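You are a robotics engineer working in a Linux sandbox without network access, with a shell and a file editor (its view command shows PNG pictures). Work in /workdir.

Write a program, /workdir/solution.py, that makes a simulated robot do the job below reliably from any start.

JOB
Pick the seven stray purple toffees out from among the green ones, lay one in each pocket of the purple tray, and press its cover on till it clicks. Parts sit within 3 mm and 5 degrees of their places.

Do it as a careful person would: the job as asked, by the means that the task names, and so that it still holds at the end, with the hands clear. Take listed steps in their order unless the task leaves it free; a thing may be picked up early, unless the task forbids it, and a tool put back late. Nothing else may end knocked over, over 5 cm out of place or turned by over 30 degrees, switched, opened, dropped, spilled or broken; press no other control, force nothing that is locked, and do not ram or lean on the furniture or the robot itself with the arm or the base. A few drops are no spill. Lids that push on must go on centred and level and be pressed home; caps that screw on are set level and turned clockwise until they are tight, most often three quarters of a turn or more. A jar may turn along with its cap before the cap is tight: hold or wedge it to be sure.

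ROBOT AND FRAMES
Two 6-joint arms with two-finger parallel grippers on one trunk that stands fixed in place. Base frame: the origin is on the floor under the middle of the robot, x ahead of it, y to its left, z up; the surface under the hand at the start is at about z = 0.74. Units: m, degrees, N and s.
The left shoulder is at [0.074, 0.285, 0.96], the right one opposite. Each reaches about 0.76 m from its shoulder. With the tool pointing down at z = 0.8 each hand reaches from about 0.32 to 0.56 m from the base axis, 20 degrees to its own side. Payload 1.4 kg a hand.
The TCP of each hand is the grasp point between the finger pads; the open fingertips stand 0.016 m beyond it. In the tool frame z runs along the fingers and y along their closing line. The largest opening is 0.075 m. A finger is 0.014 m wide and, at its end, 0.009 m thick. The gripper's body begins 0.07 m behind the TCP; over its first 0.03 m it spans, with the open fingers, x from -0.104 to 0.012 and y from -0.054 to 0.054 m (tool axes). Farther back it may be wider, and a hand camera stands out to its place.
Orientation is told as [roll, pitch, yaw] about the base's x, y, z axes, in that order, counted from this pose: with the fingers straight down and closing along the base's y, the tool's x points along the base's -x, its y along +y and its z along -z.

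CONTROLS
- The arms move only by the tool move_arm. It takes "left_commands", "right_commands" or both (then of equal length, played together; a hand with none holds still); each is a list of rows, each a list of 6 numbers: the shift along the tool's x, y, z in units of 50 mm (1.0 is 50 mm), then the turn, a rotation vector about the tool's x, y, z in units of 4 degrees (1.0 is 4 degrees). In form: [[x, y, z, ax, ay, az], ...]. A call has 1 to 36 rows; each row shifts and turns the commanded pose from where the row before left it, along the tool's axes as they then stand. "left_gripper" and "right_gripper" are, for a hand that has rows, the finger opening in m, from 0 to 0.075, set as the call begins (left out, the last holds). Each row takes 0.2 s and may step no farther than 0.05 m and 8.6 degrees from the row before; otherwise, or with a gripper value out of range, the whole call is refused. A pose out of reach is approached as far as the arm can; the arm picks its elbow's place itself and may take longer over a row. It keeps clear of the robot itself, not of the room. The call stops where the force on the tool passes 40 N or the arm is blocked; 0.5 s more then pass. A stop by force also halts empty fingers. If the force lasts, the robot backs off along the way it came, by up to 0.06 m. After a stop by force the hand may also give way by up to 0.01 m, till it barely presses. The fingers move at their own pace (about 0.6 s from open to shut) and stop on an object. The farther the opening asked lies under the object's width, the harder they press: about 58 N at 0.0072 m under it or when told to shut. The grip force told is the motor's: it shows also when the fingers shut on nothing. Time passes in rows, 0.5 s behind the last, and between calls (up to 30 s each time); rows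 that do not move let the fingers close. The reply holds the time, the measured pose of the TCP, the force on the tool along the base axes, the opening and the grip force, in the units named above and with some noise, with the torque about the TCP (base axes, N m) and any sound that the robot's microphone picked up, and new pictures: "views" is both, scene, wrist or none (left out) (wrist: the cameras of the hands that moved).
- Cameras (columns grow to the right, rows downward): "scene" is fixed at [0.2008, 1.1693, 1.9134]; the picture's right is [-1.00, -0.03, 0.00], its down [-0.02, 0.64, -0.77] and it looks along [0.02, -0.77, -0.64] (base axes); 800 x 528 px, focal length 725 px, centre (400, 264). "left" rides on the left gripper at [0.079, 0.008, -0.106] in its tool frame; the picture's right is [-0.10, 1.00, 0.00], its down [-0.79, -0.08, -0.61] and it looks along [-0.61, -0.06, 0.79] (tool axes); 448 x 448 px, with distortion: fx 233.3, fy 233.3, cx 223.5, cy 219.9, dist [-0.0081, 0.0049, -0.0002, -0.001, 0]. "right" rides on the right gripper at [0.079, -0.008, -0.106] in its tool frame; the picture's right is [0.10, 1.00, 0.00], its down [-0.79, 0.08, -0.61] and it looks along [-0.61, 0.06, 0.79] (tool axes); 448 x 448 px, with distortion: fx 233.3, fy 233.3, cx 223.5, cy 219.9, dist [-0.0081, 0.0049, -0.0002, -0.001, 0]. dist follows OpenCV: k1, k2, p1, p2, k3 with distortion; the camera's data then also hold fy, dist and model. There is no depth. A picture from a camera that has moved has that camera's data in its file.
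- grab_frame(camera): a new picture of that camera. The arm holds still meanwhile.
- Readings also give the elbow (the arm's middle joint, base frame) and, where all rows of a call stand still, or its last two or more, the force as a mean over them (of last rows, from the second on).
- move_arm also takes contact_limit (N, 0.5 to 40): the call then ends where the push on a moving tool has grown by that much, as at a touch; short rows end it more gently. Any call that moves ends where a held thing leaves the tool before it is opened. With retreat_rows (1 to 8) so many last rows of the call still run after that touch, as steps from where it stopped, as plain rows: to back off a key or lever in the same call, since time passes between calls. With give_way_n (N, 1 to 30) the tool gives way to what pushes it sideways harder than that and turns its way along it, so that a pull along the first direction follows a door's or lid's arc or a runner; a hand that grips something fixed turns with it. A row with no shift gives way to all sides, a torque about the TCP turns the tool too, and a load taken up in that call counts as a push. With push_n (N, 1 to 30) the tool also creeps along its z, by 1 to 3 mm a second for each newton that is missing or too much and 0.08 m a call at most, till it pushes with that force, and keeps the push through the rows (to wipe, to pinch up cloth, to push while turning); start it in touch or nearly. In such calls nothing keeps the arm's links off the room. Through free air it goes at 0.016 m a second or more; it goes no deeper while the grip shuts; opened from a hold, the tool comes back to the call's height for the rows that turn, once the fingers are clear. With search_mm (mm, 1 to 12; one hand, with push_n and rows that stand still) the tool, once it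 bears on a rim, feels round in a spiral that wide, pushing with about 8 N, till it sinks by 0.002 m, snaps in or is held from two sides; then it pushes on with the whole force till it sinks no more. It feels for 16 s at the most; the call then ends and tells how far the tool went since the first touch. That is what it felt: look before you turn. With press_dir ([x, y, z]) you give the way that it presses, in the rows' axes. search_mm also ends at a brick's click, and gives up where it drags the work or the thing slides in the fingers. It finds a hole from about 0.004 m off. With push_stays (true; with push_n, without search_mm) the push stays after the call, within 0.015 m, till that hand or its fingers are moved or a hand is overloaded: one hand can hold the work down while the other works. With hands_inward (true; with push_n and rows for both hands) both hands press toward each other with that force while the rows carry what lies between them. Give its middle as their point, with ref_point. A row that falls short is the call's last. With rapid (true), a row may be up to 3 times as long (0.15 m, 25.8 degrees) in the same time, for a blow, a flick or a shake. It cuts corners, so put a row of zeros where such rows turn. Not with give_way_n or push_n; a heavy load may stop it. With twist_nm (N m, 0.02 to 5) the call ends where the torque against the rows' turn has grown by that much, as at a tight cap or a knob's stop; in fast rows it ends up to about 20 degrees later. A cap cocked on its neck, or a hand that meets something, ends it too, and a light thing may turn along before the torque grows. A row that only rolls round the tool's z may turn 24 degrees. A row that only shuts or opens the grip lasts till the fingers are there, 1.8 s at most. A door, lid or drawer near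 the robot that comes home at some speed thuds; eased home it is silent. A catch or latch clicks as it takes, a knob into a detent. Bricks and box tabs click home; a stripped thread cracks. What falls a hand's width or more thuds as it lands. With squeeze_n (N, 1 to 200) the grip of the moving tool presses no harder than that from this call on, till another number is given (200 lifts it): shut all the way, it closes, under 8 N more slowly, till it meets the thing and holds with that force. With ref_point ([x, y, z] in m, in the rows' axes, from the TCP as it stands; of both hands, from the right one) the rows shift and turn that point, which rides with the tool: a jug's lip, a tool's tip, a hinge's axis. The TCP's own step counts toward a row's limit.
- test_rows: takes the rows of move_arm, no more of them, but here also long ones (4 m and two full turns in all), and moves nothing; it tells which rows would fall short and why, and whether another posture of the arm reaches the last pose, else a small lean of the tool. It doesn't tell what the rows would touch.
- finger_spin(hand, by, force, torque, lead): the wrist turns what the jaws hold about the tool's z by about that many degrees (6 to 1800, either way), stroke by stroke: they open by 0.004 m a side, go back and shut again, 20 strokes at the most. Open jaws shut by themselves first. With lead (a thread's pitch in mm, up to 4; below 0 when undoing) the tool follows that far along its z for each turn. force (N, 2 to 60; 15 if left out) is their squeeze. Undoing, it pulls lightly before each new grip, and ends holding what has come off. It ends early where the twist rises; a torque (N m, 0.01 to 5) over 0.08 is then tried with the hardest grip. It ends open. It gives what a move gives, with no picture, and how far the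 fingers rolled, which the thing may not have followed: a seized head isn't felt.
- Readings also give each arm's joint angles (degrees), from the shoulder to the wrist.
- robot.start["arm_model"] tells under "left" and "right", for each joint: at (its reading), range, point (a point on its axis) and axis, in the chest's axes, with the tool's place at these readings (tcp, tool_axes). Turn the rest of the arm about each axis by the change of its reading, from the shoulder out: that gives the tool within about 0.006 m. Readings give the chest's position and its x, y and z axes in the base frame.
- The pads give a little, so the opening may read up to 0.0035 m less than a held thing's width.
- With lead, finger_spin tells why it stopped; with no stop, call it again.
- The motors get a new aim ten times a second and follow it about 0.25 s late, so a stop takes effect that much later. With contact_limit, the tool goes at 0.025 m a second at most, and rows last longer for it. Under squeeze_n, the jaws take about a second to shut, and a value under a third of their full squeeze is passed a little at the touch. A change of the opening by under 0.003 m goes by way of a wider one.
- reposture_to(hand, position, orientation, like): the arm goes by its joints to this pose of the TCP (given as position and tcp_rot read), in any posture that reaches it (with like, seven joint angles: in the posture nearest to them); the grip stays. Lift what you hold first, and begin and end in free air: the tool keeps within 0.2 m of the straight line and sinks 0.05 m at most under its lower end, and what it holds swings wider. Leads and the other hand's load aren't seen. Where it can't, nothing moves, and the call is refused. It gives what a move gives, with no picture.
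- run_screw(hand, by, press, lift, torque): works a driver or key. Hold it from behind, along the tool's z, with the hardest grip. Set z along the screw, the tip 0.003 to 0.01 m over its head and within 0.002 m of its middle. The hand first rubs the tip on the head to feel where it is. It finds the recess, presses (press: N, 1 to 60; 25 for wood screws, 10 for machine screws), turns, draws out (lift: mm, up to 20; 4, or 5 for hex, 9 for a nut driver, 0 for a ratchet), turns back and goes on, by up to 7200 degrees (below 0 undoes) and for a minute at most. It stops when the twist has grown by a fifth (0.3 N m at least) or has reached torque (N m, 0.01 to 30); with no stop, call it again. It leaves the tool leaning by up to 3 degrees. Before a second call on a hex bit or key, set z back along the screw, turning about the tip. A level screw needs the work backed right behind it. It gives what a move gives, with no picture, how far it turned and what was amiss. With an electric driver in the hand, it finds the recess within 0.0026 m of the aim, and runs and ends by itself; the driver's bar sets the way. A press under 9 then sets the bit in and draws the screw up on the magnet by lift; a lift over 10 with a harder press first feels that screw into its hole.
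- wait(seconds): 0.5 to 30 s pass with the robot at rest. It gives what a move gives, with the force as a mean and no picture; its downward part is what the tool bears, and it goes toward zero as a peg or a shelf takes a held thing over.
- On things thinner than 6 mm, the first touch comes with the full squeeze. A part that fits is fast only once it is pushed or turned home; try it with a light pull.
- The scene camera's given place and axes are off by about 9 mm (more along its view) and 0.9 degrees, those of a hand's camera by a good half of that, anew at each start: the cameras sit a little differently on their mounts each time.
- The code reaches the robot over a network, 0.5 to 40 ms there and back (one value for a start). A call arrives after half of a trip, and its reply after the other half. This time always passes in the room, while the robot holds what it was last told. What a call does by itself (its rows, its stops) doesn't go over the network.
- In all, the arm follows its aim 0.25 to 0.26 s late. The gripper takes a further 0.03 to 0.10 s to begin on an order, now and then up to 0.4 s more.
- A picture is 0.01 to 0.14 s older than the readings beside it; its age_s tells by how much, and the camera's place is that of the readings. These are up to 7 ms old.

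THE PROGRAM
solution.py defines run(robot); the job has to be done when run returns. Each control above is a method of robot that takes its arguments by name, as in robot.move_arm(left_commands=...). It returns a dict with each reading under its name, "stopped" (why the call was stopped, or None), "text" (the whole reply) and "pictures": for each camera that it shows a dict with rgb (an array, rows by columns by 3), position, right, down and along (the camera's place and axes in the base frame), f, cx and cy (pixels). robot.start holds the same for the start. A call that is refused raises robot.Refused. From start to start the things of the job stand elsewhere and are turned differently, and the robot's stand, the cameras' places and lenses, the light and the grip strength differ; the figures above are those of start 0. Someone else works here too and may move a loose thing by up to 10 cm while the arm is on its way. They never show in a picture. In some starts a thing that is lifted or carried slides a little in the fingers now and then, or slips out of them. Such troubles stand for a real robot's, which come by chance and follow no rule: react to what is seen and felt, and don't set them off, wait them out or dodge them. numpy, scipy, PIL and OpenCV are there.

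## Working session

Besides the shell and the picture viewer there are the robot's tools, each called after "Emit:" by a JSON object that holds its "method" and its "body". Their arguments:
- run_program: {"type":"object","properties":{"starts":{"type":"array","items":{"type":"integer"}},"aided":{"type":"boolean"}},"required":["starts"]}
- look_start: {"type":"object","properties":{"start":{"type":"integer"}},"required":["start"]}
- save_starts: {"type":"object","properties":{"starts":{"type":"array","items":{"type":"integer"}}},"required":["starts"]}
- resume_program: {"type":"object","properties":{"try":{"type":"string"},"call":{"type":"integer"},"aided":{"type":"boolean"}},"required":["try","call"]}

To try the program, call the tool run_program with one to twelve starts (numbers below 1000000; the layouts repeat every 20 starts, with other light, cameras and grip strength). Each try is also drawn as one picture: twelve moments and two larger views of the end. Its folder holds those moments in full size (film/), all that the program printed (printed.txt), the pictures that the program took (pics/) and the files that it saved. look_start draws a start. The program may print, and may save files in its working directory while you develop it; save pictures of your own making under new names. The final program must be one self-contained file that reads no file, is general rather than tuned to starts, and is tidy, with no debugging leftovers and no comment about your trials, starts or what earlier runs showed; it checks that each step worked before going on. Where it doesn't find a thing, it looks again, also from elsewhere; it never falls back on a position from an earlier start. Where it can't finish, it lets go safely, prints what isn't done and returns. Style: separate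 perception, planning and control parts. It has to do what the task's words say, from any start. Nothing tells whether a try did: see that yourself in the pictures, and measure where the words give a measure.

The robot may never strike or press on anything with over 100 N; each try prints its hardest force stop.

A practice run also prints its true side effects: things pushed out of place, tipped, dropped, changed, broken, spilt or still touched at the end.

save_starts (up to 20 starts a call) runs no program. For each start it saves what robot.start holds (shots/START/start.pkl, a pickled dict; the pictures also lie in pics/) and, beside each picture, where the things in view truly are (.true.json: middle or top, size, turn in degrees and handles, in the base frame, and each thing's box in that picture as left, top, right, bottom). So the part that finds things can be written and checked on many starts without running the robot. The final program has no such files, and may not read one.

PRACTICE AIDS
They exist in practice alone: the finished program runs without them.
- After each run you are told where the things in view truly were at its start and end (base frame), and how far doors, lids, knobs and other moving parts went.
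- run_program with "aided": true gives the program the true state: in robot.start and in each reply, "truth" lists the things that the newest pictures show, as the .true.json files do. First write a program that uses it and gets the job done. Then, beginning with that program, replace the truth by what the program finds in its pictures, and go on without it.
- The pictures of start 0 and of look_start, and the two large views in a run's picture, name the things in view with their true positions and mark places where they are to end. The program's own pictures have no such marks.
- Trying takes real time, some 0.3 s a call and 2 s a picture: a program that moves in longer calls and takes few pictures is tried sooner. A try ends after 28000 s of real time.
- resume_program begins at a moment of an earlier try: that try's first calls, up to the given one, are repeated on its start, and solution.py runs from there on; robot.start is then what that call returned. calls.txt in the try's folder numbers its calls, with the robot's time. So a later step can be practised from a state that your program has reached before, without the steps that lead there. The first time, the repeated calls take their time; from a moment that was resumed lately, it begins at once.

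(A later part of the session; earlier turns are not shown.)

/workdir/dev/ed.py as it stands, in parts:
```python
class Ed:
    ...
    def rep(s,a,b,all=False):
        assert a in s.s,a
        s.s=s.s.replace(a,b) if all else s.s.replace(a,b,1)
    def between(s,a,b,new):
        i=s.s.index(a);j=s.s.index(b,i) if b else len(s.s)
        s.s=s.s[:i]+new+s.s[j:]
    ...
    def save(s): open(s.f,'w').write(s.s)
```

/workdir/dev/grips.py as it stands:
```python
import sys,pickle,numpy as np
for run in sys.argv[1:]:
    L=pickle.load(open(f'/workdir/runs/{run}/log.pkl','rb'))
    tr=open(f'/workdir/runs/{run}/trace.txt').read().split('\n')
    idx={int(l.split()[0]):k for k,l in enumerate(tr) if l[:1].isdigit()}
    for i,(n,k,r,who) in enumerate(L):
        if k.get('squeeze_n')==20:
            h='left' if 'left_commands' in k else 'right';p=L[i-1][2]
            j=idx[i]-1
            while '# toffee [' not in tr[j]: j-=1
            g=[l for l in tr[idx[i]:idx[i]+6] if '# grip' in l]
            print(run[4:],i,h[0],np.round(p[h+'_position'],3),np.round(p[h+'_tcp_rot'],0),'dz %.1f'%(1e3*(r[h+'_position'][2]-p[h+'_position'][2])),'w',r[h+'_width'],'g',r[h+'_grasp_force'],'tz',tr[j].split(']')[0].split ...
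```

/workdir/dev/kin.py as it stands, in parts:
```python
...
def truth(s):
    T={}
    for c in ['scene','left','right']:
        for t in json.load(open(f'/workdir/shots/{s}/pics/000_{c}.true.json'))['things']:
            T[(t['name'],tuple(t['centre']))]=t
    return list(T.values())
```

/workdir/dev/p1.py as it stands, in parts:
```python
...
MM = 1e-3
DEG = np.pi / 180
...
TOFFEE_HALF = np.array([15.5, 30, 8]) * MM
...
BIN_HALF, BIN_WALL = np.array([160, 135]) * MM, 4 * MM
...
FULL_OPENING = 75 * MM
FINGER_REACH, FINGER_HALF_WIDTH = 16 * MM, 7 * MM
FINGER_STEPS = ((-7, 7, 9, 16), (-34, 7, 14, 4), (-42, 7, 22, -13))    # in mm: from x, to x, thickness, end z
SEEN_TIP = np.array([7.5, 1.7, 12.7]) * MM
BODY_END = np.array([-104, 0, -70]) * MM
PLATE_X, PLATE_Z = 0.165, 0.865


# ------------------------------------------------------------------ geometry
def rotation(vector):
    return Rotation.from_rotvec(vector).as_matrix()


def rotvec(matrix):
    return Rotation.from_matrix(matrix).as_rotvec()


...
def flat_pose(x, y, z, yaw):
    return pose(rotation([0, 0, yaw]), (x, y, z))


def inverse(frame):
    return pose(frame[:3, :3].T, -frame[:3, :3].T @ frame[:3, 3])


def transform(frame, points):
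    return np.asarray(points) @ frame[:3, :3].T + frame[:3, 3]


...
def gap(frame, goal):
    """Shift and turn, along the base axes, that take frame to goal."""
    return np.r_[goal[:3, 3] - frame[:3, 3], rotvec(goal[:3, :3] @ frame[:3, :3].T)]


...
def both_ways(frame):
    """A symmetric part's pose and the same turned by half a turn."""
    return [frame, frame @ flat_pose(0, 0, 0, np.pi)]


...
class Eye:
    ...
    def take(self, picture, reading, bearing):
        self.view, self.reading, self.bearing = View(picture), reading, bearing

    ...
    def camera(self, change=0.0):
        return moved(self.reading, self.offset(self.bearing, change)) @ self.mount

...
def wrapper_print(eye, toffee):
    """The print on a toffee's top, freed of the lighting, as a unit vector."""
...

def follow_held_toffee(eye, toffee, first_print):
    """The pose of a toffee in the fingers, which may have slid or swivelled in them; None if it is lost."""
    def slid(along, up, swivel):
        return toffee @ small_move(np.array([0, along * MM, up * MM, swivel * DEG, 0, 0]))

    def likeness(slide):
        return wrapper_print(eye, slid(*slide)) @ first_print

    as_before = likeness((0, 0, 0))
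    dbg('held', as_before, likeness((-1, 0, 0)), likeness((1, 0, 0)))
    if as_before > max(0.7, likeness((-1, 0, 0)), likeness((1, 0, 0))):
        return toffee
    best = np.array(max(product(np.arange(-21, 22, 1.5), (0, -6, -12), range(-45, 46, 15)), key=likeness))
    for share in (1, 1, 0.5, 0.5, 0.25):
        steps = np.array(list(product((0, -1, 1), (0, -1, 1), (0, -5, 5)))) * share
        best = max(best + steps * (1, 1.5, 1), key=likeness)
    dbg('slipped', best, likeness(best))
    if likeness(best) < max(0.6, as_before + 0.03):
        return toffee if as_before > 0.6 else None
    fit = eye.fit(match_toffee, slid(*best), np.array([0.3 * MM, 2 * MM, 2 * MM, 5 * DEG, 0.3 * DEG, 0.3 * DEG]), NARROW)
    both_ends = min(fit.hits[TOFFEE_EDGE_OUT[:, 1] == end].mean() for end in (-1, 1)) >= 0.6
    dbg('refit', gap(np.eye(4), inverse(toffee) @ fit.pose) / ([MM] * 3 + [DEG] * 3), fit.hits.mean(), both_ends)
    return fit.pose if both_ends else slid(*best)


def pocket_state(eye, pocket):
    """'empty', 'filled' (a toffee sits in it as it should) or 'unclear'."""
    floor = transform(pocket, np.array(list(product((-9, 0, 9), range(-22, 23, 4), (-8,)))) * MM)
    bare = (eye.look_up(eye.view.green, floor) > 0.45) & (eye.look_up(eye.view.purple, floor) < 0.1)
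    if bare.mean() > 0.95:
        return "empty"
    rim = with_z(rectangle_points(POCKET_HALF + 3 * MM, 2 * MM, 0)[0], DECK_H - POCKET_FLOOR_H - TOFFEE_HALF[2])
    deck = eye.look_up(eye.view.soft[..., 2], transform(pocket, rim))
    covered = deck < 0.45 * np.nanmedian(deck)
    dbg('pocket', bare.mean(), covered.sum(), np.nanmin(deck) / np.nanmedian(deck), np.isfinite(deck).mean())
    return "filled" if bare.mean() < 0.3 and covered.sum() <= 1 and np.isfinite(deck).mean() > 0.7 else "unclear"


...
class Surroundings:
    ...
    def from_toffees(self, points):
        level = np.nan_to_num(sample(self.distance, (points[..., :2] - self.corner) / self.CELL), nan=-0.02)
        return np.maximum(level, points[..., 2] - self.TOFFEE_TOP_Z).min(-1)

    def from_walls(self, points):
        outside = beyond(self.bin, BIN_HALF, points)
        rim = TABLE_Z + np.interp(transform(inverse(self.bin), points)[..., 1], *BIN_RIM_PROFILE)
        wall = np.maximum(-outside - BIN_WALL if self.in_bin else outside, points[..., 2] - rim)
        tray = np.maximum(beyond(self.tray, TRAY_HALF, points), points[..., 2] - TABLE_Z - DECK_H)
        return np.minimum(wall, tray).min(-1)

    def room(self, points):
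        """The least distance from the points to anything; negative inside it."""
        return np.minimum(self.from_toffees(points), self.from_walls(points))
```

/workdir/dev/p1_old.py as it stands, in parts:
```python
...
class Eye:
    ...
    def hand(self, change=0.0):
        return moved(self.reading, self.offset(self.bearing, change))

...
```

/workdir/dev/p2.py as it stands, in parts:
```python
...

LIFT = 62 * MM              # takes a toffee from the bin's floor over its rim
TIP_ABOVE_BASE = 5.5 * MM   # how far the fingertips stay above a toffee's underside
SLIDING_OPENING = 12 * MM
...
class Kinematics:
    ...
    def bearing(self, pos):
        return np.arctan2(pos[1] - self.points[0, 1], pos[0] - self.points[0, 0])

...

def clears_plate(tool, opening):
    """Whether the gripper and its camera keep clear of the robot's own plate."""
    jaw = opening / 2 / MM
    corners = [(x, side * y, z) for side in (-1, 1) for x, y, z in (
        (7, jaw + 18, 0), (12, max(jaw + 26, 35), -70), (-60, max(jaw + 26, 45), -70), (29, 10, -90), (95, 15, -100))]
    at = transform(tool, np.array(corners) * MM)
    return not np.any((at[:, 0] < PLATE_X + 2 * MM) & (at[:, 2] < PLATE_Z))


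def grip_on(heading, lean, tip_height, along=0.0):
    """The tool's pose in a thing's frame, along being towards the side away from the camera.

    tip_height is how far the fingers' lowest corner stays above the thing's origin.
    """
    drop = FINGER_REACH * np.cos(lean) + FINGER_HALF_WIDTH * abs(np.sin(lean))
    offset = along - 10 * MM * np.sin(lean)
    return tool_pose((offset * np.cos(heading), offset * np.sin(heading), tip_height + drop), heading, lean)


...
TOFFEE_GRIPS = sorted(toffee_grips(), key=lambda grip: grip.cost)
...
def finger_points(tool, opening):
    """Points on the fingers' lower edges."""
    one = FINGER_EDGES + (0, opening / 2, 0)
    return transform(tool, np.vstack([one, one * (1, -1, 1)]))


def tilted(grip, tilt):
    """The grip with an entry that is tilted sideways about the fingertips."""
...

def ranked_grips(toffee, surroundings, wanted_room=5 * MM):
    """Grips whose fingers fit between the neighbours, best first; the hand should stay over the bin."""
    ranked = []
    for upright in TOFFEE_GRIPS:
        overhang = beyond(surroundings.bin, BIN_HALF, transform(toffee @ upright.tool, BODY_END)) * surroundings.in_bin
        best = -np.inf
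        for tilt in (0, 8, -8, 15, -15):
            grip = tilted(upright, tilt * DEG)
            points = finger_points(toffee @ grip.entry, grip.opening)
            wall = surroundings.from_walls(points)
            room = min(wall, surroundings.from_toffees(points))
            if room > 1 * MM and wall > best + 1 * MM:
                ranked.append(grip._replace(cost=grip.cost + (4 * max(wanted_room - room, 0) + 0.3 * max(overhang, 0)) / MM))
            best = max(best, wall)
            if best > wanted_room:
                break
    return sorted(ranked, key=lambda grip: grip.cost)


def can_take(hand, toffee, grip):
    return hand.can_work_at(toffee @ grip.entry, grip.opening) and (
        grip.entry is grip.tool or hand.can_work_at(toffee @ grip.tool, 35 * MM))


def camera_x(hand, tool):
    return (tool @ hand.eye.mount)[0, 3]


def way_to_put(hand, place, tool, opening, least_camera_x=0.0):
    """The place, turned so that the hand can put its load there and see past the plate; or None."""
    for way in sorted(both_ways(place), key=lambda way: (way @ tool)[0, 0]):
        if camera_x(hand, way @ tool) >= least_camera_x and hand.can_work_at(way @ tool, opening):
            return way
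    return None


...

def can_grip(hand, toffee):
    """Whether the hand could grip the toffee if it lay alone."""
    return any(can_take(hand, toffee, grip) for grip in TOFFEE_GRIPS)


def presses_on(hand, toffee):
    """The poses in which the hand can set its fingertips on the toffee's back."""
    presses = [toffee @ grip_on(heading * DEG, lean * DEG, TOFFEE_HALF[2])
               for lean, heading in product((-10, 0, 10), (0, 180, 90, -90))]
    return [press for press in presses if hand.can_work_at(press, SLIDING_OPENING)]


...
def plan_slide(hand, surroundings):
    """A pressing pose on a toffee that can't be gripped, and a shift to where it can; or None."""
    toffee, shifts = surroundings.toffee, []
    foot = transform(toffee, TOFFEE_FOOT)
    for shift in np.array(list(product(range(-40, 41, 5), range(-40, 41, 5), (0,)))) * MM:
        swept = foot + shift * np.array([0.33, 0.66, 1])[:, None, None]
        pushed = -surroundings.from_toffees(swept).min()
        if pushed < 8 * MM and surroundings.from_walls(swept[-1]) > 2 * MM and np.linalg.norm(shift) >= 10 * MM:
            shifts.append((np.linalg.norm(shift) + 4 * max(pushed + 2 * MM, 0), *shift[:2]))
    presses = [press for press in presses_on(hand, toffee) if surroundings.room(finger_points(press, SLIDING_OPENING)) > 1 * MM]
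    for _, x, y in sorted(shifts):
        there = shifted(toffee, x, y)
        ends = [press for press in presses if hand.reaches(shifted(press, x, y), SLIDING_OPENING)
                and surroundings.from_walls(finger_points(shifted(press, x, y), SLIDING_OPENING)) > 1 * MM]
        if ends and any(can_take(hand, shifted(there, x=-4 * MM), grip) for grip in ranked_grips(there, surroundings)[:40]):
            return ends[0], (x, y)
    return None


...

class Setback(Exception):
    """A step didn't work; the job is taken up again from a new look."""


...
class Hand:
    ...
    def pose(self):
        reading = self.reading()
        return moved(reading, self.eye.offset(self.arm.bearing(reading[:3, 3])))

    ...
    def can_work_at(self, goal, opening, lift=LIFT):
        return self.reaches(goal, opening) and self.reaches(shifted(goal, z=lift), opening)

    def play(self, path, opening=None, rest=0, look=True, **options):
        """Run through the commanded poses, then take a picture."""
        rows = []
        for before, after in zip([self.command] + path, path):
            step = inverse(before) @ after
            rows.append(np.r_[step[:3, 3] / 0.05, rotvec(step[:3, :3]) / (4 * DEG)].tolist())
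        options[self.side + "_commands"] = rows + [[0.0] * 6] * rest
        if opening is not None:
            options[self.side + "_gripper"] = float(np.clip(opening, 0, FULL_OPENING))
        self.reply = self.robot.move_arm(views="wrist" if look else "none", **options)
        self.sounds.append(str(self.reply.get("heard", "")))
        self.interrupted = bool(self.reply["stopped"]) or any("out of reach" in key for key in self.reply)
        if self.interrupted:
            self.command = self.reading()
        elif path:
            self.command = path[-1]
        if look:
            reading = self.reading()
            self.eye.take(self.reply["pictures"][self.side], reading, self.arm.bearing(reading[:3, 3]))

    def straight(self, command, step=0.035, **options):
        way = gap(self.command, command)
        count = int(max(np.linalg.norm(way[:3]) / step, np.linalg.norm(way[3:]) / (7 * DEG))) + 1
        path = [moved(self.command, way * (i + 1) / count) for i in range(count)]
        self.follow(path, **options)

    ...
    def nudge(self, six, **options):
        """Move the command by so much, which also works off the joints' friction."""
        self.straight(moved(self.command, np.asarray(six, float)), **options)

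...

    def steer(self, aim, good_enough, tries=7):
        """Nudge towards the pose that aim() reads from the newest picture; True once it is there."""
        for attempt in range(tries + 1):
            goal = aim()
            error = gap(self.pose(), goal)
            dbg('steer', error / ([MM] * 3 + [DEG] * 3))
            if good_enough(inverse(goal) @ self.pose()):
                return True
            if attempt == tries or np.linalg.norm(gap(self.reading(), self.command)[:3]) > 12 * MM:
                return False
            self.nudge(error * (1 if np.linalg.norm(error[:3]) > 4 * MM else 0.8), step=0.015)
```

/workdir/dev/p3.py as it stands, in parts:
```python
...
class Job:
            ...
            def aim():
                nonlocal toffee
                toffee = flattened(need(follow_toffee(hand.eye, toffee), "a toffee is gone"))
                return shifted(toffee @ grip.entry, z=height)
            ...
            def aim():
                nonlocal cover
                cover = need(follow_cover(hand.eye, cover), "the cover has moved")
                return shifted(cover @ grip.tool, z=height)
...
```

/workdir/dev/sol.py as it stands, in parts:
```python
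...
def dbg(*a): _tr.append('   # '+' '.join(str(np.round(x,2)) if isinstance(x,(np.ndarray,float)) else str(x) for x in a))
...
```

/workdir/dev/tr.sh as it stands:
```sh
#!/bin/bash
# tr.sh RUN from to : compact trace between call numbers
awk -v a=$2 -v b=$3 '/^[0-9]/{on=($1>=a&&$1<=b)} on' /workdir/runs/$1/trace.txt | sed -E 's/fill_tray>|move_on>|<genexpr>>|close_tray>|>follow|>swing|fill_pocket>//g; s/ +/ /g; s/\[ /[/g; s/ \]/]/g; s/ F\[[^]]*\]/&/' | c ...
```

```bash
cd /workdir
cat dev/kin.py | head -40; python3 - <<'E'
import sys; sys.path.insert(0,'dev')
from kin import truth
for s in range(20):
    t=truth(s)
    names={}
    for k in t: names.setdefault(k['name'],k)
    print(s,[(n,k['centre'],k['yaw']) for n,k in names.items() if 'toffee' not in n])
E
```

```text
import numpy as np, json, pickle
from scipy.spatial.transform import Rotation as Rot
R0=np.diag([-1.,1,-1])
def rotv(v): return Rot.from_rotvec(v).as_matrix()
def rpy(a): return Rot.from_euler('xyz',a,degrees=True).as_matrix()@R0
def T_of(R,p):
    T=np.eye(4);T[:3,:3]=R;T[:3,3]=p;return T
def inv(T):
    return T_of(T[:3,:3].T,-T[:3,:3].T@T[:3,3])
class Arm:
    def __init__(s,start,hand):
        m=start['arm_model'][hand]; k=[0,1,3,4,5,6]
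        s.at=np.radians(np.array(m['at'])[k]); s.rng=np.radians(np.array(m['range'])[k])
        c=np.array(start['chest position'])
        s.pt=np.array(m['point'])[k]+c; s.ax=np.array(m['axis'])[k]; s.ax/=np.linalg.norm(s.ax,axis=1)[:,None]
        R=np.array(m['tool_axes']).T; u,_,v=np.linalg.svd(R)
        s.T0=T_of(u@v,np.array(m['tcp'])+c)
    def fk(s,q,jac=False):
        T=np.eye(4);P=[];A=[]
        for i in range(6):
            P.append(T[:3,:3]@s.pt[i]+T[:3,3]);A.append(T[:3,:3]@s.ax[i])
            R=rotv(s.ax[i]*(q[i]-s.at[i])); T=T@T_of(R,s.pt[i]-R@s.pt[i])
        T=T@s.T0
        if not jac: return T
        P=np.array(P);A=np.array(A)
        return T,np.vstack([np.cross(A,T[:3,3]-P).T,A.T]),P,A
    def ik(s,G,q=None):
        q=s.at.copy() if q is None else q.copy()
        for it in range(60):
            T,J,_,_=s.fk(q,True)
            e=np.r_[G[:3,3]-T[:3,3],0.2*Rot.from_matrix(G[:3,:3]@T[:3,:3].T).as_rotvec()]
            J=J.copy();J[3:]*=0.2
            if np.linalg.norm(e)<1e-4: break
            d=np.linalg.solve(J.T@J+1e-5*np.eye(6),J.T@e); d*=min(1,0.4/np.abs(d).max())
            q=np.clip(q+d,s.rng[:,0],s.rng[:,1])
        return q,np.linalg.norm(e)
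def tool_R(yaw,lean=0):
    return rotv([0,0,np.radians(yaw)])@rotv([0,-np.radians(lean),0])@R0
def truth(s):
    T={}
0 [('tasting tray', [0.266, -0.291, 0.747], -78.0), ('tray cover', [0.484, -0.272, 0.765], -82.0), ('low sweet bin', [0.303, 0.051, 0.765], -78.0)]
1 [('tasting tray', [0.253, -0.243, 0.747], -88.0), ('tray cover', [0.461, -0.261, 0.765], -79.0), ('stand post', [0.293, 0.375, 0.795], -90.0), ('lollipop sign', [0.385, 0.34, 0.807], -90.0), ('parts holder', [0.338, 0.34, 0.75], -90.0), ('stand base', [0.318, 0.565, 0.753], -90.0), ('stand shelf', [0.193, 0.565, 0.749], -90.0)]
2 [('tasting tray', [0.268, -0.294, 0.747], -89.0), ('tray cover', [0.507, -0.297, 0.765], 129.0), ('stand post', [0.293, 0.375, 0.795], -90.0), ('lollipop sign', [0.385, 0.34, 0.807], -90.0), ('parts holder', [0.338, 0.34, 0.75], -90.0), ('stand base', [0.318, 0.565, 0.753], -90.0), ('stand shelf', [0.193, 0.565, 0.749], -90.0)]
3 [('tasting tray', [0.241, -0.348, 0.747], -88.0), ('tray cover', [0.511, -0.36, 0.765], 128.0), ('low sweet bin', [0.344, -0.024, 0.765], -87.0)]
4 [('tasting tray', [0.242, -0.272, 0.747], -97.0), ('tray cover', [0.501, -0.298, 0.765], -143.0), ('low sweet bin', [0.324, 0.054, 0.765], -90.0)]
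5 [('tasting tray', [0.242, -0.296, 0.747], -79.0), ('tray cover', [0.538, -0.272, 0.765], -20.0), ('low sweet bin', [0.324, 0.069, 0.765], -86.0)]
6 [('tasting tray', [0.239, -0.283, 0.747], -95.0), ('tray cover', [0.464, -0.334, 0.765], 172.0), ('stand post', [0.293, 0.375, 0.795], -90.0), ('lollipop sign', [0.385, 0.34, 0.807], -90.0), ('parts holder', [0.338, 0.34, 0.75], -90.0), ('stand base', [0.318, 0.565, 0.753], -90.0), ('stand shelf', [0.193, 0.565, 0.749], -90.0)]
7 [('tasting tray', [0.335, -0.53, 0.747], -64.0), ('tray cover', [0.602, -0.401, 0.765], -100.0), ('stand post', [0.343, 0.055, 0.795], -90.0)]
8 [('tasting tray', [0.25, -0.301, 0.747], -80.0), ('tray cover', [0.513, -0.289, 0.765], 28.0), ('low sweet bin', [0.39, 0.025, 0.765], -90.0)]
9 [('tasting tray', [0.238, -0.232, 0.747], -94.0), ('tray cover', [0.504, -0.283, 0.765], -58.0), ('stand post', [0.293, 0.375, 0.795], -90.0), ('lollipop sign', [0.385, 0.34, 0.807], -90.0), ('parts holder', [0.338, 0.34, 0.75], -90.0), ('stand base', [0.318, 0.565, 0.753], -90.0), ('stand shelf', [0.193, 0.565, 0.749], -90.0)]
10 [('tasting tray', [0.23, -0.278, 0.747], -94.0), ('tray cover', [0.527, -0.282, 0.765], 6.0), ('low sweet bin', [0.344, 0.039, 0.765], -84.0)]
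11 [('tasting tray', [0.277, -0.496, 0.747], -90.0), ('tray cover', [0.498, -0.56, 0.765], 108.0), ('stand post', [0.343, 0.055, 0.795], -90.0), ('lollipop sign', [0.435, 0.09, 0.807], -90.0), ('parts holder', [0.388, 0.09, 0.75], -90.0)]
12 [('tasting tray', [0.283, -0.283, 0.747], -97.0), ('tray cover', [0.576, -0.266, 0.765], 177.0), ('low sweet bin', [0.319, 0.064, 0.765], -92.0)]
13 [('tasting tray', [0.246, -0.289, 0.747], -77.0), ('tray cover', [0.506, -0.282, 0.765], -42.0), ('low sweet bin', [0.282, 0.052, 0.765], -85.0)]
14 [('tasting tray', [0.267, -0.292, 0.747], -79.0), ('tray cover', [0.518, -0.296, 0.765], 40.0), ('low sweet bin', [0.329, 0.017, 0.765], -90.0)]
15 [('tasting tray', [0.287, -0.291, 0.747], -88.0), ('tray cover', [0.551, -0.258, 0.765], -154.0), ('low sweet bin', [0.347, 0.051, 0.765], -86.0)]
16 [('tasting tray', [0.24, -0.27, 0.747], -88.0), ('tray cover', [0.443, -0.309, 0.765], -98.0), ('low sweet bin', [0.309, 0.025, 0.765], -87.0)]
17 [('tasting tray', [0.236, -0.256, 0.747], -91.0), ('tray cover', [0.459, -0.303, 0.765], -114.0), ('low sweet bin', [0.297, 0.039, 0.765], -87.0)]
18 [('tasting tray', [0.261, -0.305, 0.747], -97.0), ('tray cover', [0.505, -0.257, 0.765], -12.0), ('low sweet bin', [0.368, 0.072, 0.765], -93.0)]
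19 [('tasting tray', [0.256, -0.275, 0.747], -104.0), ('tray cover', [0.5, -0.277, 0.765], 157.0), ('stand post', [0.293, 0.375, 0.795], -90.0), ('lollipop sign', [0.385, 0.34, 0.807], -90.0), ('parts holder', [0.338, 0.34, 0.75], -90.0), ('stand base', [0.318, 0.565, 0.753], -90.0), ('stand shelf', [0.193, 0.565, 0.749], -90.0)]
```

View /workdir/shots/3/pics/000_scene.png

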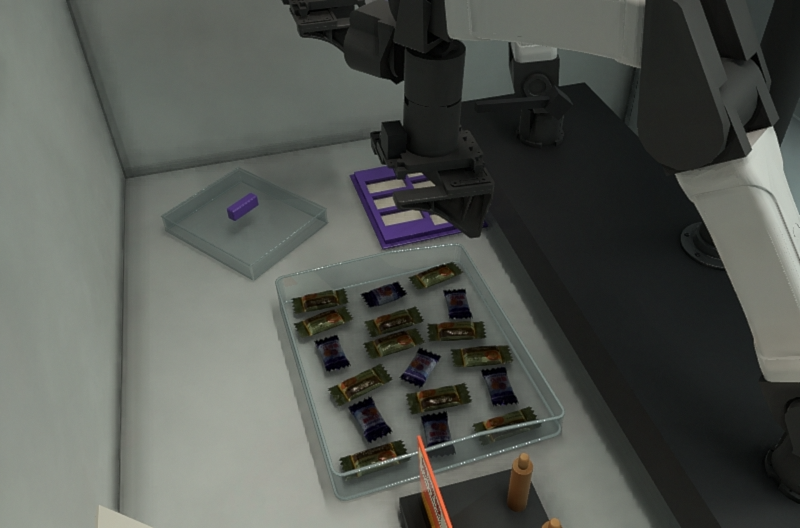

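```bash
cd /workdir/dev && python3 grips.py 015_start3 015_start6 015_start0 015_start7 2>&1 | cut -c1-170 | head -50; cd ..; grep -n "recover" runs/015_start0/trace.txt | cut -c1-60 | head; grep -n "recover" runs/015_start6/trace.txt | cut -c1-60 | head -20
```

```text
start3 13 r [ 0.255 -0.109  0.766] [ 5. -6. 78.] dz -0.5 w 0.0306 g 16.7 tz 749.62  [-0.2  -2.45 13.05] planned [  
start3 45 r [ 0.333 -0.154  0.771] [ 0. 16.  7.] dz -0.3 w 0.0303 g 17.1 tz 756.74  [-0.04 10.03 11.32] planned [- 
start3 59 r [0.256 0.021 0.769] [ 4. -4. 82.] dz -1.4 w 0.0304 g 16.2 tz 749.9  [-0.21 11.73 13.67] planned [- 
start3 77 r [ 0.334 -0.019  0.769] [ 2. -3. 44.] dz 5.5 w 0.0002 g 0.5 tz 750.67  
start3 103 l [0.406 0.065 0.767] [ -2.  10. -77.] dz -0.4 w 0.0306 g 16.8 tz 751.44  [ 0.33  7.54 12.61] planned [- 
start3 117 r [ 0.271 -0.105  0.774] [ -3.  20. -16.] dz -0.9 w 0.0303 g 16.6 tz 774.45  [-0.04 -0.99 12.87] planned [  
start3 132 r [ 0.33 -0.02  0.77] [ 2. -3. 44.] dz -2.7 w 0.0302 g 15.7 tz 749.97  [-0.27  7.18 13.46] planned [- 
start3 154 r [ 0.438 -0.062  0.763] [ -6.  14. -89.] dz 0.5 w 0.0301 g 16.7 tz 744.51  [-0.3   4.84 13.53] planned [- 
start3 190 r [ 0.331 -0.02   0.768] [ 2. -4. 44.] dz -2.1 w 0.0306 g 16.5 tz 749.64  [-0.18  1.06 12.99] planned [- 
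start6 17 r [0.277 0.001 0.764] [ 0.  2. 70.] dz 0.5 w 0.0304 g 17.0 tz 749.75  [-0.54 18.82  8.22] planned [- 
start6 102 r [ 0.343 -0.05   0.764] [ 3.  7. -2.] dz -0.3 w 0.0305 g 18.4 tz 748.99  [-0.15 15.67  9.23] planned [- 
start6 169 r [0.388 0.09  0.774] [  1. -12.  35.] dz -0.9 w 0.0308 g 16.6 tz 751.47  [-0.13 -8.62 13.18] planned [  
start6 188 r [ 0.466 -0.006  0.77 ] [-3. -1. 84.] dz 2.6 w 0.0302 g 19.5 tz 753.53  [-0.21 16.76 11.67] planned [- 
start6 211 l [0.321 0.162 0.768] [   0.   -9. -107.] dz -0.3 w 0.0305 g 18.0 tz 750.86  [ -0.57 -18.88  14.64] planned 
start6 229 l [0.37  0.074 0.769] [-1. -8. -9.] dz -1.2 w 0.0303 g 18.8 tz 751.13  [ 0.14  7.18 12.1 ] planned [- 
start6 245 r [0.455 0.017 0.773] [  4.   1. -68.] dz 0.9 w 0.0301 g 17.4 tz 754.92  [-0.57  6.27 14.76] planned [- 
start6 275 l [0.472 0.123 0.768] [  1.   9. -90.] dz -0.4 w 0.0304 g 17.6 tz 753.1  [ 0.44  8.95 13.05] planned [- 
start6 293 l [0.365 0.073 0.77 ] [-1. -8. -9.] dz -0.9 w 0.0302 g 17.2 tz 752.29  [ 0.13 10.95 13.87] planned [- 
start6 307 r [0.47  0.004 0.774] [ -4.   0. 128.] dz -2.6 w 0.0306 g 17.8 tz 754.85  [  0.21 -12.3   11.72] planned 
start0 14 r [ 0.229 -0.05   0.771] [ 4. 15. 92.] dz -0.1 w 0.0305 g 16.6 tz 755.32  [  0.29 -10.3   11.82] planned 
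start0 37 l [ 0.331 -0.066  0.771] [  -0.   -7. -163.] dz 0.2 w 0.0302 g 16.2 tz 753.34  [-0.01 -7.9  13.  ] planned [- 
start0 51 r [ 0.24  -0.054  0.77 ] [ 3. 10. 90.] dz 0.2 w 0.0301 g 15.8 tz 752.52  [ 0.31 -8.26 13.85] planned [- 
start0 97 r [0.292 0.061 0.772] [ 3. -6. 58.] dz -2.0 w 0.0301 g 16.6 tz 751.22  [-0.3   2.26 11.98] planned [- 
start0 114 r [0.403 0.022 0.768] [  3.   5. 107.] dz 1.7 w 0.0303 g 17.0 tz 750.47  [ 0.26 -3.5  12.74] planned [- 
start0 131 l [0.287 0.178 0.773] [  0.  11. -92.] dz 6.0 w 0.0078 g 0.0 tz 753.54  the held thing left the tool; 
start0 166 r [0.218 0.085 0.772] [ 3. -0. 93.] dz -1.3 w 0.0306 g 16.4 tz 751.96  [  0.27 -16.18  11.02] planned 
start0 187 l [0.288 0.173 0.772] [  0.  11. -92.] dz 0.0 w 0.0295 g 16.7 tz 754.14  [ 0.23  4.01 13.95] planned [- 
start0 260 r [0.353 0.148 0.773] [ -2.  16. -67.] dz -5.0 w 0.0306 g 16.1 tz 755.89  [-0.36 13.44  9.43] planned [- 
start7 17 r [ 0.236 -0.276  0.77 ] [-1. -8. 75.] dz -0.5 w 0.0303 g 18.2 tz 754.27  [-0.34 -9.78 12.87] planned [  
start7 33 r [ 0.235 -0.149  0.772] [-0. -8. 79.] dz 4.2 w 0.0002 g 0.0 tz 753.31   the held thing left the tool;
start7 47 r [ 0.312 -0.335  0.768] [-2. 15.  4.] dz 0.0 w 0.03 g 18.5 tz 751.4  [-0.01  8.   13.92] planned [- 
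start7 63 r [ 0.315 -0.194  0.771] [-1. -9. 41.] dz 5.8 w 0.0001 g 11.1 tz 751.88   the held thing left the tool;
start7 75 r [ 0.327 -0.109  0.77 ] [-2. -8. 76.] dz 5.4 w 0.0048 g 0.1 tz 754.61   the held thing left the tool;
start7 88 r [ 0.414 -0.261  0.773] [-1.  7. 90.] dz 4.1 w 0.0084 g 0.0 tz 755.15   the held thing left the tool;
start7 99 r [ 0.402 -0.128  0.77 ] [  1.  10. -84.] dz -0.8 w 0.0304 g 17.4 tz 752.35  [-0.17  7.93 13.3 ] planned [- 
start7 115 r [ 0.238 -0.149  0.772] [-0. -7. 80.] dz 4.6 w 0.0047 g 0.1 tz 753.32   the held thing left the tool;
start7 127 r [ 0.318 -0.199  0.771] [-1. -8. 40.] dz 5.5 w 0.0 g 0.1 tz 752.68   the held thing left the tool;
258:87 153.3 recover>rise r [0.2168, 0.0865, 0.8358] [3.6, 0
415:132 238.0 recover>rise l [0.2856, 0.1837, 0.8347] [0.4, 
457:143 262.2 recover>rise r [0.3584, 0.1379, 0.8274] [-3.8,
1069:314 577.1 recover>rise r [0.2865, -0.2874, 0.8329] [3.4
1070:315 580.3 recover>swing r [0.3463, 0.1461, 0.8306] [-5.
1071:316 581.2 recover>set_down>go r [0.347, 0.1451, 0.7898]
1072:317 582.4 recover>set_down>nudge r [0.3497, 0.1484, 0.7
1073:318 583.7 recover>set_down>release>grip r [0.3498, 0.14
1074:319 585.0 recover>set_down>release>rise r [0.3497, 0.14
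1075:320 585.8 recover>rise r [0.3501, 0.1473, 0.8301] [-4.5
235:70 87.1 recover>rise r [0.2491, -0.3293, 0.82] [0.6, 2.5
236:71 90.5 recover>swing r [0.277, 0.003, 0.8229] [0.1, 2.6
237:72 91.4 recover>set_down>go r [0.2773, 0.0028, 0.7814] [
238:73 92.8 recover>set_down>nudge r [0.277, 0.0022, 0.7649]
239:74 94.1 recover>set_down>release>grip r [0.2776, 0.0017,
240:75 95.5 recover>set_down>release>rise r [0.277, -0.0015,
241:76 96.2 recover>rise r [0.2772, -0.0006, 0.8308] [-0.1, 
503:154 210.6 recover>rise r [0.2502, -0.3302, 0.82] [-0.8, 
504:155 213.3 recover>swing r [0.3438, -0.0527, 0.8219] [1.5
505:156 214.3 recover>set_down>go r [0.344, -0.0518, 0.782] 
506:157 215.6 recover>set_down>nudge r [0.3435, -0.0517, 0.7
507:158 217.4 recover>set_down>release>grip r [0.3435, -0.05
508:159 218.8 recover>set_down>release>rise r [0.3406, -0.05
843:260 409.2 recover>rise r [0.273, -0.2372, 0.8359] [1.0, 
1014:313 523.6 recover>rise r [0.2733, -0.2851, 0.9153] [0.2
1015:314 527.8 recover>swing r [0.4705, 0.0038, 0.8326] [-3.
1016:315 528.8 recover>set_down>go r [0.4706, 0.0051, 0.7927
1017:316 530.1 recover>set_down>nudge r [0.4706, 0.0042, 0.7
1018:317 532.1 recover>set_down>release>grip r [0.4722, 0.00
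1019:318 533.4 recover>set_down>release>rise r [0.4681, 0.00
```

```bash
cd /workdir; dev/tr.sh 015_start0 79 87 170; echo; dev/tr.sh 015_start0 136 143 170; echo; dev/tr.sh 015_start6 255 260 170
```

```text
79 146.5 pick>steer>nudge r [0.2164, 0.0878, 0.7939] [3.3, 0.0, 94.3] F[0.1, -1.4, -0.5] w0.037 g0.1 [('right hand out of reach, approached as far as the arm can', "row 1
 # toffee [214.79 102.39 751.87] 4.58 0.97
 # steer [-0.42 -0.36 -4.59 -0.07 0.02 0.27]
80 147.3 pick>steer>nudge r [0.2164, 0.0878, 0.7939] [3.3, 0.0, 94.3] F[0.3, -1.3, -0.1] w0.037 g0.0 [('right hand out of reach, approached as far as the arm can', "row 1
 # toffee [214.8 102.42 751.83] 4.56 0.97
 # steer [-0.4 -0.33 -4.63 -0.07 0.02 0.26]
81 148.1 pick>steer>nudge r [0.2164, 0.0878, 0.7939] [3.3, 0.0, 94.3] F[-0.2, -0.4, 0.8] w0.037 g0.0 [('right hand out of reach, approached as far as the arm can', "row 1
 # toffee [214.82 102.49 751.82] 4.55 0.97
 # steer [-0.39 -0.26 -4.64 -0.07 0.02 0.25]
82 148.9 pick>steer>nudge r [0.2164, 0.0878, 0.7939] [3.3, 0.0, 94.3] F[-0.1, -0.1, 0.0] w0.037 g0.1 [('right hand out of reach, approached as far as the arm can', "row 1
 # toffee [214.84 102.37 751.95] 4.58 0.97
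 # steer [-0.36 -0.38 -4.51 -0.07 0.02 0.28]
83 149.7 pick>steer>nudge r [0.2164, 0.0878, 0.7932] [3.3, -0.1, 94.3] F[-0.7, 0.7, 0.1] w0.037 g0.0 [('right hand out of reach, approached as far as the arm can', "row 1
 # toffee [214.85 102.26 752.07] 4.65 0.97
 # steer [-0.34 -0.49 -3.68 -0.17 0.02 0.34]
84 150.5 pick>nudge r [0.2164, 0.0877, 0.7931] [3.3, -0.1, 94.3] F[0.6, 0.2, 0.1] w0.037 g0.0 [('right hand out of reach, approached as far as the arm can', "row 1 (row 1
 # toffee [214.88 102.25 751.95] 4.63 0.94
 # steer [-0.31 -0.4 -20.71 -0.17 0.02 0.32]
85 151.3 pick>steer>nudge r [0.2164, 0.0877, 0.7931] [3.3, -0.1, 94.3] F[0.2, 1.0, 0.1] w0.037 g0.0 [('right hand out of reach, approached as far as the arm can', "row 1 
 # toffee [214.93 102.11 752.22] 4.67 0.97
 # steer [-0.25 -0.54 -20.43 -0.17 0.02 0.36]
86 152.1 pick>steer>nudge r [0.2163, 0.0877, 0.7931] [3.3, -0.1, 94.3] F[0.4, 0.3, 0.1] w0.037 g0.0 [('right hand out of reach, approached as far as the arm can', "row 1 
 # toffee [214.88 102.09 752.29] 4.63 0.97
 # steer [-0.2 -0.56 -20.36 -0.17 0.02 0.32]
87 153.3 recover>rise r [0.2168, 0.0865, 0.8358] [3.6, 0.6, 94.5] F[0.6, 1.9, -1.6] w0.037 g0.1 

136 245.6 inspect_tray>look_at r [0.3245, -0.2903, 0.8956] [2.5, 12.6, 2.8] F[-1.1, 0.0, -0.4] w0.0041 g0.1 
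 # level match_tray 1 [264.12 -294.46 740.] -76.33 209 370 [-3.07 -2.42 -4.25] True
 # pocket 0.11 0 0.90030384 0.75
 # ['filled', 'filled', 'filled', 'empty', 'filled', 'empty', 'empty']
137 248.1 survey>locate_bin>look_at r [0.2878, -0.0355, 0.9209] [3.0, 2.4, 51.0] F[-2.8, -2.7, 0.0] w0.0041 g0.0 
 # bin score 27.94
 # toffees [([210, 100, 752], 1.0), ([281, 167, 750], 0.94)]
 # level match_bin 3 [301.68 44.45 740.] -75.72 71 136 [-2.77 -1.88 -4.91] True
 # bin score 34.72
 # toffees [([208, 99, 752], 1.0), ([280, 166, 749], 0.94)]
 # level match_bin 3 [301.39 44.21 740.] -75.7 71 136 [-2.76 -1.76 -4.71] True
 # toffees [([208, 99, 752], 1.0), ([279, 166, 749], 0.94)]
138 251.8 survey>look_at r [0.2704, 0.0724, 0.9064] [2.9, -7.5, 61.3] F[-1.3, -3.3, -0.9] w0.0041 g0.1 
 # toffees [([362, 138, 750], 0.94), ([215, 99, 751], 1.0), ([286, 165, 750], 0.97)]
 # NEXT [362.22 137.97 749.95] 23.65
139 253.6 plan>examine>look_at r [0.3552, 0.1288, 0.8357] [2.8, -17.6, 55.3] F[4.5, 4.3, -0.4] w0.0041 g0.0 
 # bin score 11.7
 # toffees [([364, 134, 751], 0.86), ([288, 160, 750], 0.89)]
 # level match_bin 3 [308.75 40.75 740.] -76.83 25 136 [-1.3 -2.71 -4.69] True
 # bin score 12.43
 # toffees [([362, 135, 752], 0.92), ([287, 161, 752], 0.92)]
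 # level match_bin 3 [307.92 40.81 740.] -77.04 25 136 [-1.11 -2.81 -4.96] True
 # toffees [([362, 135, 752], 0.92)]
 # plan 69 (0, 2.2, 0.042, array([0., 0., 0.]), np.float64(0.0051))
140 259.1 pick r [0.3626, 0.1396, 0.8296] [-3.2, 13.9, -66.7] F[2.6, 1.7, -0.2] w0.0417 g0.0 
 # toffee [361.15 137.84 752.5] 23.11 0.97
141 260.2 pick>go r [0.3617, 0.1417, 0.7894] [-3.2, 13.9, -66.9] F[7.7, 5.0, -1.2] w0.0417 g0.0 
 # toffee [358.7 137.54 753.22] 23.31 0.86
 # steer [-3.95 -1.95 0.55 0.55 0.09 -0.57]
142 261.0 pick>steer>nudge r [0.3579, 0.1358, 0.783] [-4.1, 14.0, -68.2] F[-3.9, -3.8, -0.1] w0.0417 g0.0 
 # toffee [359.79 137.12 754.] 23.31 0.83
 # steer [0.93 3.54 7.73 0.74 -0.79 0.49]
143 262.2 recover>rise r [0.3584, 0.1379, 0.8274] [-3.8, 14.1, -68.0] F[-0.2, -0.3, -0.5] w0.0417 g0.1 

255 403.0 inspect_tray>look_at r [0.246, -0.2873, 0.8797] [0.2, -10.3, 5.0] F[4.0, 1.3, 0.0] w0.0032 g0.0 [('right hand out of reach, approached as far as the arm can', "
 # level match_tray 1 [237.93 -282.28 740.] -94.36 228 370 [0.04 3.14 -3.08] True
 # pocket 0.22 10 0.20051149 1.0
 # ['empty', 'empty', 'empty', 'empty', 'unclear', 'filled', 'filled']
 # toffees [([271, -239, 769], 0.67), ([261, -326, 773], 0.72), ([267, -287, 770], 0.89)]
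 # NEXT [270.66 -239.18 768.58] 85.29
256 404.4 plan>examine>look_at r [0.2844, -0.2374, 0.8541] [0.3, -3.9, 16.0] F[-4.1, -1.5, -0.1] w0.0032 g0.1 
 # toffees [([270, -280, 770], 0.83), ([274, -234, 766], 0.67)]
 # plan 140 (0, np.float64(12.1), 0.042, array([0., 0., 0.]), np.float64(0.0023))
257 406.1 pick r [0.2782, -0.235, 0.8454] [1.2, 11.1, -5.3] F[-4.2, -0.3, -0.8] w0.0423 g0.1 
 # toffee [274.12 -235.66 765.12] 81.23 0.58
 # toffees [([274, -238, 766], 0.58)]
258 407.1 pick>go r [0.2775, -0.2354, 0.8077] [1.4, 11.3, -4.2] F[1.1, -0.5, 2.1] w0.0423 g0.0 
 # toffee [273.38 -236.07 762.45] 85.81 0.53
 # toffees [([273, -236, 762], 0.56)]
 # steer [-1.55 -0.85 -10.38 -0.22 0.77 0.31]
259 408.0 pick>steer>nudge r [0.275, -0.2366, 0.7972] [1.1, 12.0, -4.1] F[0.4, 0.2, 0.2] w0.0423 g0.1 
 # toffee [274.19 -235.79 756.86] 85.86 0.47
 # toffees [([274, -236, 757], 0.47)]
260 409.2 recover>rise r [0.273, -0.2372, 0.8359] [1.0, 12.4, -4.0] F[-0.2, 0.7, -0.6] w0.0423 g0.0 
```

```bash
cd /workdir/dev && cat ed.py && cp p1.py p1_v2.py && cp p2.py p2_v2.py && cp p3.py p3_v2.py && python3 - <<'E'
from ed import Ed
e=Ed('p1.py')
e.rep('FINGER_REACH, FINGER_HALF_WIDTH = 16 * MM, 7 * MM','FINGER_REACH, FINGER_HALF_WIDTH = 14 * MM, 7 * MM')
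e.rep('((-7, 7, 9, 16),','((-7, 7, 9, 14),')
e.rep('BODY_END = np.array([-104, 0, -70]) * MM\n','')
e.rep('PLATE_X, PLATE_Z = 0.165, 0.865\n','PLATE_X, PLATE_Z = 0.165, 0.865\nSTAND_Z = 0.875     # the top of the display that stands to the left of the bin\n')
e.rep('''        return np.maximum(level, points[..., 2] - self.TOFFEE_TOP_Z).min(-1)''','''        up = (points[..., 2] - self.TOFFEE_TOP_Z) / TOFFEE_HALF[2] + 1
        rounding = TOFFEE_HALF[0] * (1 - np.sqrt(1 - np.clip(up, 0, 1) ** 2))
        return np.maximum(level + rounding, points[..., 2] - self.TOFFEE_TOP_Z).min(-1)''')
e.rep('''    def room(self, points):''','''    def clears_stand(self, points):
        left_of_bin = transform(inverse(self.bin), points)[:, 0] < -BIN_HALF[0] - 15 * MM
        return not np.any(left_of_bin & (points[:, 2] < STAND_Z))

    def room(self, points):''')
e.rep('''def follow_held_toffee(''','''def climb(score, starts, steps):
    """The best of the starts, improved by ever smaller steps."""
    best = np.array(max(starts, key=score), float)
    for share in (1, 1, 0.5, 0.5, 0.25):
        best = max(best + share * np.array(steps) * list(product((0, -1, 1), repeat=len(best))), key=score)
    return best


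def follow_held_toffee(''')
e.rep('''    best = np.array(max(product(np.arange(-21, 22, 1.5), (0, -6, -12), range(-45, 46, 15)), key=likeness))
    for share in (1, 1, 0.5, 0.5, 0.25):
        steps = np.array(list(product((0, -1, 1), (0, -1, 1), (0, -5, 5)))) * share
        best = max(best + steps * (1, 1.5, 1), key=likeness)
''','''    best = climb(likeness, product(np.arange(-21, 22, 1.5), (0, -6, -12), range(-45, 46, 15)), (1, 1.5, 5))
''')
e.rep('''def pocket_state(''','''def follow_released_toffee(eye, pocket, first_print):
    """The pose of a toffee that was let go over the pocket, or None."""
    def lying(x, y, turn):
        return pocket @ flat_pose(x * MM, y * MM, 0, turn * DEG)

    def likeness(offset):
        return wrapper_print(eye, lying(*offset)) @ first_print

    best = climb(likeness, product(np.arange(-6, 7, 1.5), np.arange(-12, 13, 1.5), (0,)), (1, 1, 3))
    dbg('released', best, likeness(best))
    return lying(*best) if likeness(best) > 0.5 else None


def pocket_state(''')
e.save()

e=Ed('p2.py')
e.rep("TIP_ABOVE_BASE = 5.5 * MM ","TIP_ABOVE_BASE = 3.5 * MM ")
e.rep("LIFT = 62 * MM ","LIFT = 64 * MM ")
e.between('def clears_plate(','def grip_on(','''def body_points(tool, opening):
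    """The outer corners of the gripper and its camera."""
    jaw = opening / 2 / MM
    corners = ((7, jaw + 18, 0), (12, max(jaw + 26, 35), -70), (-60, max(jaw + 26, 45), -70), (-104, 25, -70),
               (29, 10, -90), (95, 15, -100))
    return transform(tool, np.array([(x, side * y, z) for side in (-1, 1) for x, y, z in corners]) * MM)


def clears_plate(tool, opening):
    """Whether the hand keeps clear of the robot's own plate, with some room for steering."""
    corners = body_points(tool, opening)
    return not np.any((corners[:, 0] < PLATE_X + 7 * MM) & (corners[:, 2] < PLATE_Z + 4 * MM))


''')
e.between('def ranked_grips(','def can_take(','''def ranked_grips(toffee, surroundings, wanted_room=5 * MM):
    """Grips whose fingers fit between the neighbours, best first."""
    ranked = []
    for upright in TOFFEE_GRIPS:
        if not surroundings.clears_stand(body_points(toffee @ upright.tool, upright.opening)):
            continue
        best = -np.inf
        for tilt in (0, 8, -8, 15, -15):
            grip = tilted(upright, tilt * DEG)
            points = finger_points(toffee @ grip.entry, grip.opening)
            wall = surroundings.from_walls(points)
            room = min(wall, surroundings.from_toffees(points) + 1 * MM)
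            if room > 1 * MM and wall > best + 1 * MM:
                ranked.append(grip._replace(cost=grip.cost + 4 * max(wanted_room - room, 0) / MM))
            best = max(best, wall)
            if best > wanted_room:
                break
    return sorted(ranked, key=lambda grip: grip.cost)


''')
e.between('def way_to_put(','def can_grip(','''def way_to_put(hand, place, tool, opening, tilts=(0,), least_camera_x=0.0):
    """The load's pose at the place, turned and if need be tipped so that the hand can hold it there; or None.

    The tilts are in degrees and add to the tool's lean.
    """
    pivot = pose(pos=(0, 0, -TOFFEE_HALF[2]))
    for tilt, way in product(tilts, sorted(both_ways(place), key=lambda way: (way @ tool)[0, 0])):
        way = way @ pivot @ pose(rotation(-tilt * DEG * tool[:3, 1])) @ inverse(pivot)
        if camera_x(hand, way @ tool) >= least_camera_x and hand.can_work_at(way @ tool, opening):
            return way
    return None


def sight_line(hand, place):
    """How far forward the camera should be to see the place past the plate, as far as that can be had."""
    return min(PLATE_X + 4 * MM, place[0, 3] + 46 * MM - hand.eye.mount[0, 3])


def way_into_pocket(hand, pocket, tool):
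    """Like way_to_put, but with the best sight that the grip allows."""
    for short, tilts in product((0, 0.005, 0.01, 0.02, 1), ((0, -2, -4, -6, 2, 4, 6), (-9, 9, -12, 12))):
        way = way_to_put(hand, pocket, tool, 38 * MM, tilts, sight_line(hand, pocket) - short)
        if way is not None and (abs(tilts[0]) < 9 or short >= 0.01):
            return way
    return None


def plan_move(hand, toffee, grips, places):
    """A grip on the toffee and the number of the first place that it can be taken to with it; or None."""
    options = sorted(product(range(len(grips)), (0, -3, -6)), key=lambda pair: grips[pair[0]].cost - 0.7 * pair[1])
    feasible = {}
    for (number, place), (index, tilt) in product(enumerate(places), options):
        grip = grips[index]
        if index not in feasible:
            feasible[index] = can_take(hand, toffee, grip)
        if feasible[index] and way_to_put(hand, place, grip.tool, 38 * MM, (tilt,), sight_line(hand, place)) is not None:
            return grip, number
    return None


''')
e.rep('''    presses = [press for press in presses_on(hand, toffee) if surroundings.room(finger_points(press, SLIDING_OPENING)) > 1 * MM]
''','''    presses = [press for press in presses_on(hand, toffee) if surroundings.room(finger_points(press, SLIDING_OPENING)) > 1 * MM
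               and surroundings.clears_stand(body_points(press, SLIDING_OPENING))]
''')
e.between('    def play(self','    def straight(','''    def send(self, rows, **options):
        self.reply = self.robot.move_arm(**{self.side + "_commands": rows}, **options)
        self.sounds.append(str(self.reply.get("heard", "")))

    def play(self, path, opening=None, rest=0, look=True, **options):
        """Run through the commanded poses, wait for the soft arm to stop swinging, then take a picture."""
        rows = []
        for before, after in zip([self.command] + path, path):
            step = inverse(before) @ after
            rows.append(np.r_[step[:3, 3] / 0.05, rotvec(step[:3, :3]) / (4 * DEG)].tolist())
        if opening is not None:
            options[self.side + "_gripper"] = float(np.clip(opening, 0, FULL_OPENING))
        self.send(rows + [STILL] * rest, **options)
        self.interrupted = bool(self.reply["stopped"]) or any("out of reach" in key for key in self.reply)
        if self.interrupted:
            self.command = self.reading()
        elif path:
            self.command = path[-1]
        for _ in range(5):
            before = self.reading()
            self.send([STILL], views="wrist" if look else "none")
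            if np.linalg.norm(gap(before, self.reading())[:3]) < 0.7 * MM:
                break
        if look:
            reading = self.reading()
            self.eye.take(self.reply["pictures"][self.side], reading, self.arm.bearing(reading[:3, 3]))

''')
e.rep('''class Setback(Exception):''','''STILL = [0.0] * 6


class Setback(Exception):''')
e.between('    def steer(self','@@END','''    def steer(self, aim, good_enough, tries=7):
        """Nudge towards the pose that aim() reads from the newest picture; True once it is there."""
        trailing = gap(self.reading(), self.command)[:3]
        for attempt in range(tries + 1):
            goal = aim()
            error = gap(self.pose(), goal)
            dbg('steer', error / ([MM] * 3 + [DEG] * 3))
            if good_enough(inverse(goal) @ self.pose()):
                return True
            held_back = np.linalg.norm(gap(self.reading(), self.command)[:3] - trailing) > 12 * MM
            if attempt == tries or held_back:
                return False
            self.nudge(error * (1 if np.linalg.norm(error[:3]) > 4 * MM else 0.8), step=0.008)
''') if False else None
s=e.s if hasattr(e,'s') else None
print([a for a in dir(e) if not a.startswith('_')])
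e.save()
E
```

```text
class Ed:
    def __init__(s,f): s.f='/workdir/dev/'+f; s.s=open(s.f).read()
    def rep(s,a,b,all=False):
        assert a in s.s,a
        s.s=s.s.replace(a,b) if all else s.s.replace(a,b,1)
    def between(s,a,b,new):
        i=s.s.index(a);j=s.s.index(b,i) if b else len(s.s)
        s.s=s.s[:i]+new+s.s[j:]
    def before(s,a,new): s.rep(a,new+a)
    def save(s): open(s.f,'w').write(s.s)
['before', 'between', 'f', 'rep', 's', 'save']
```

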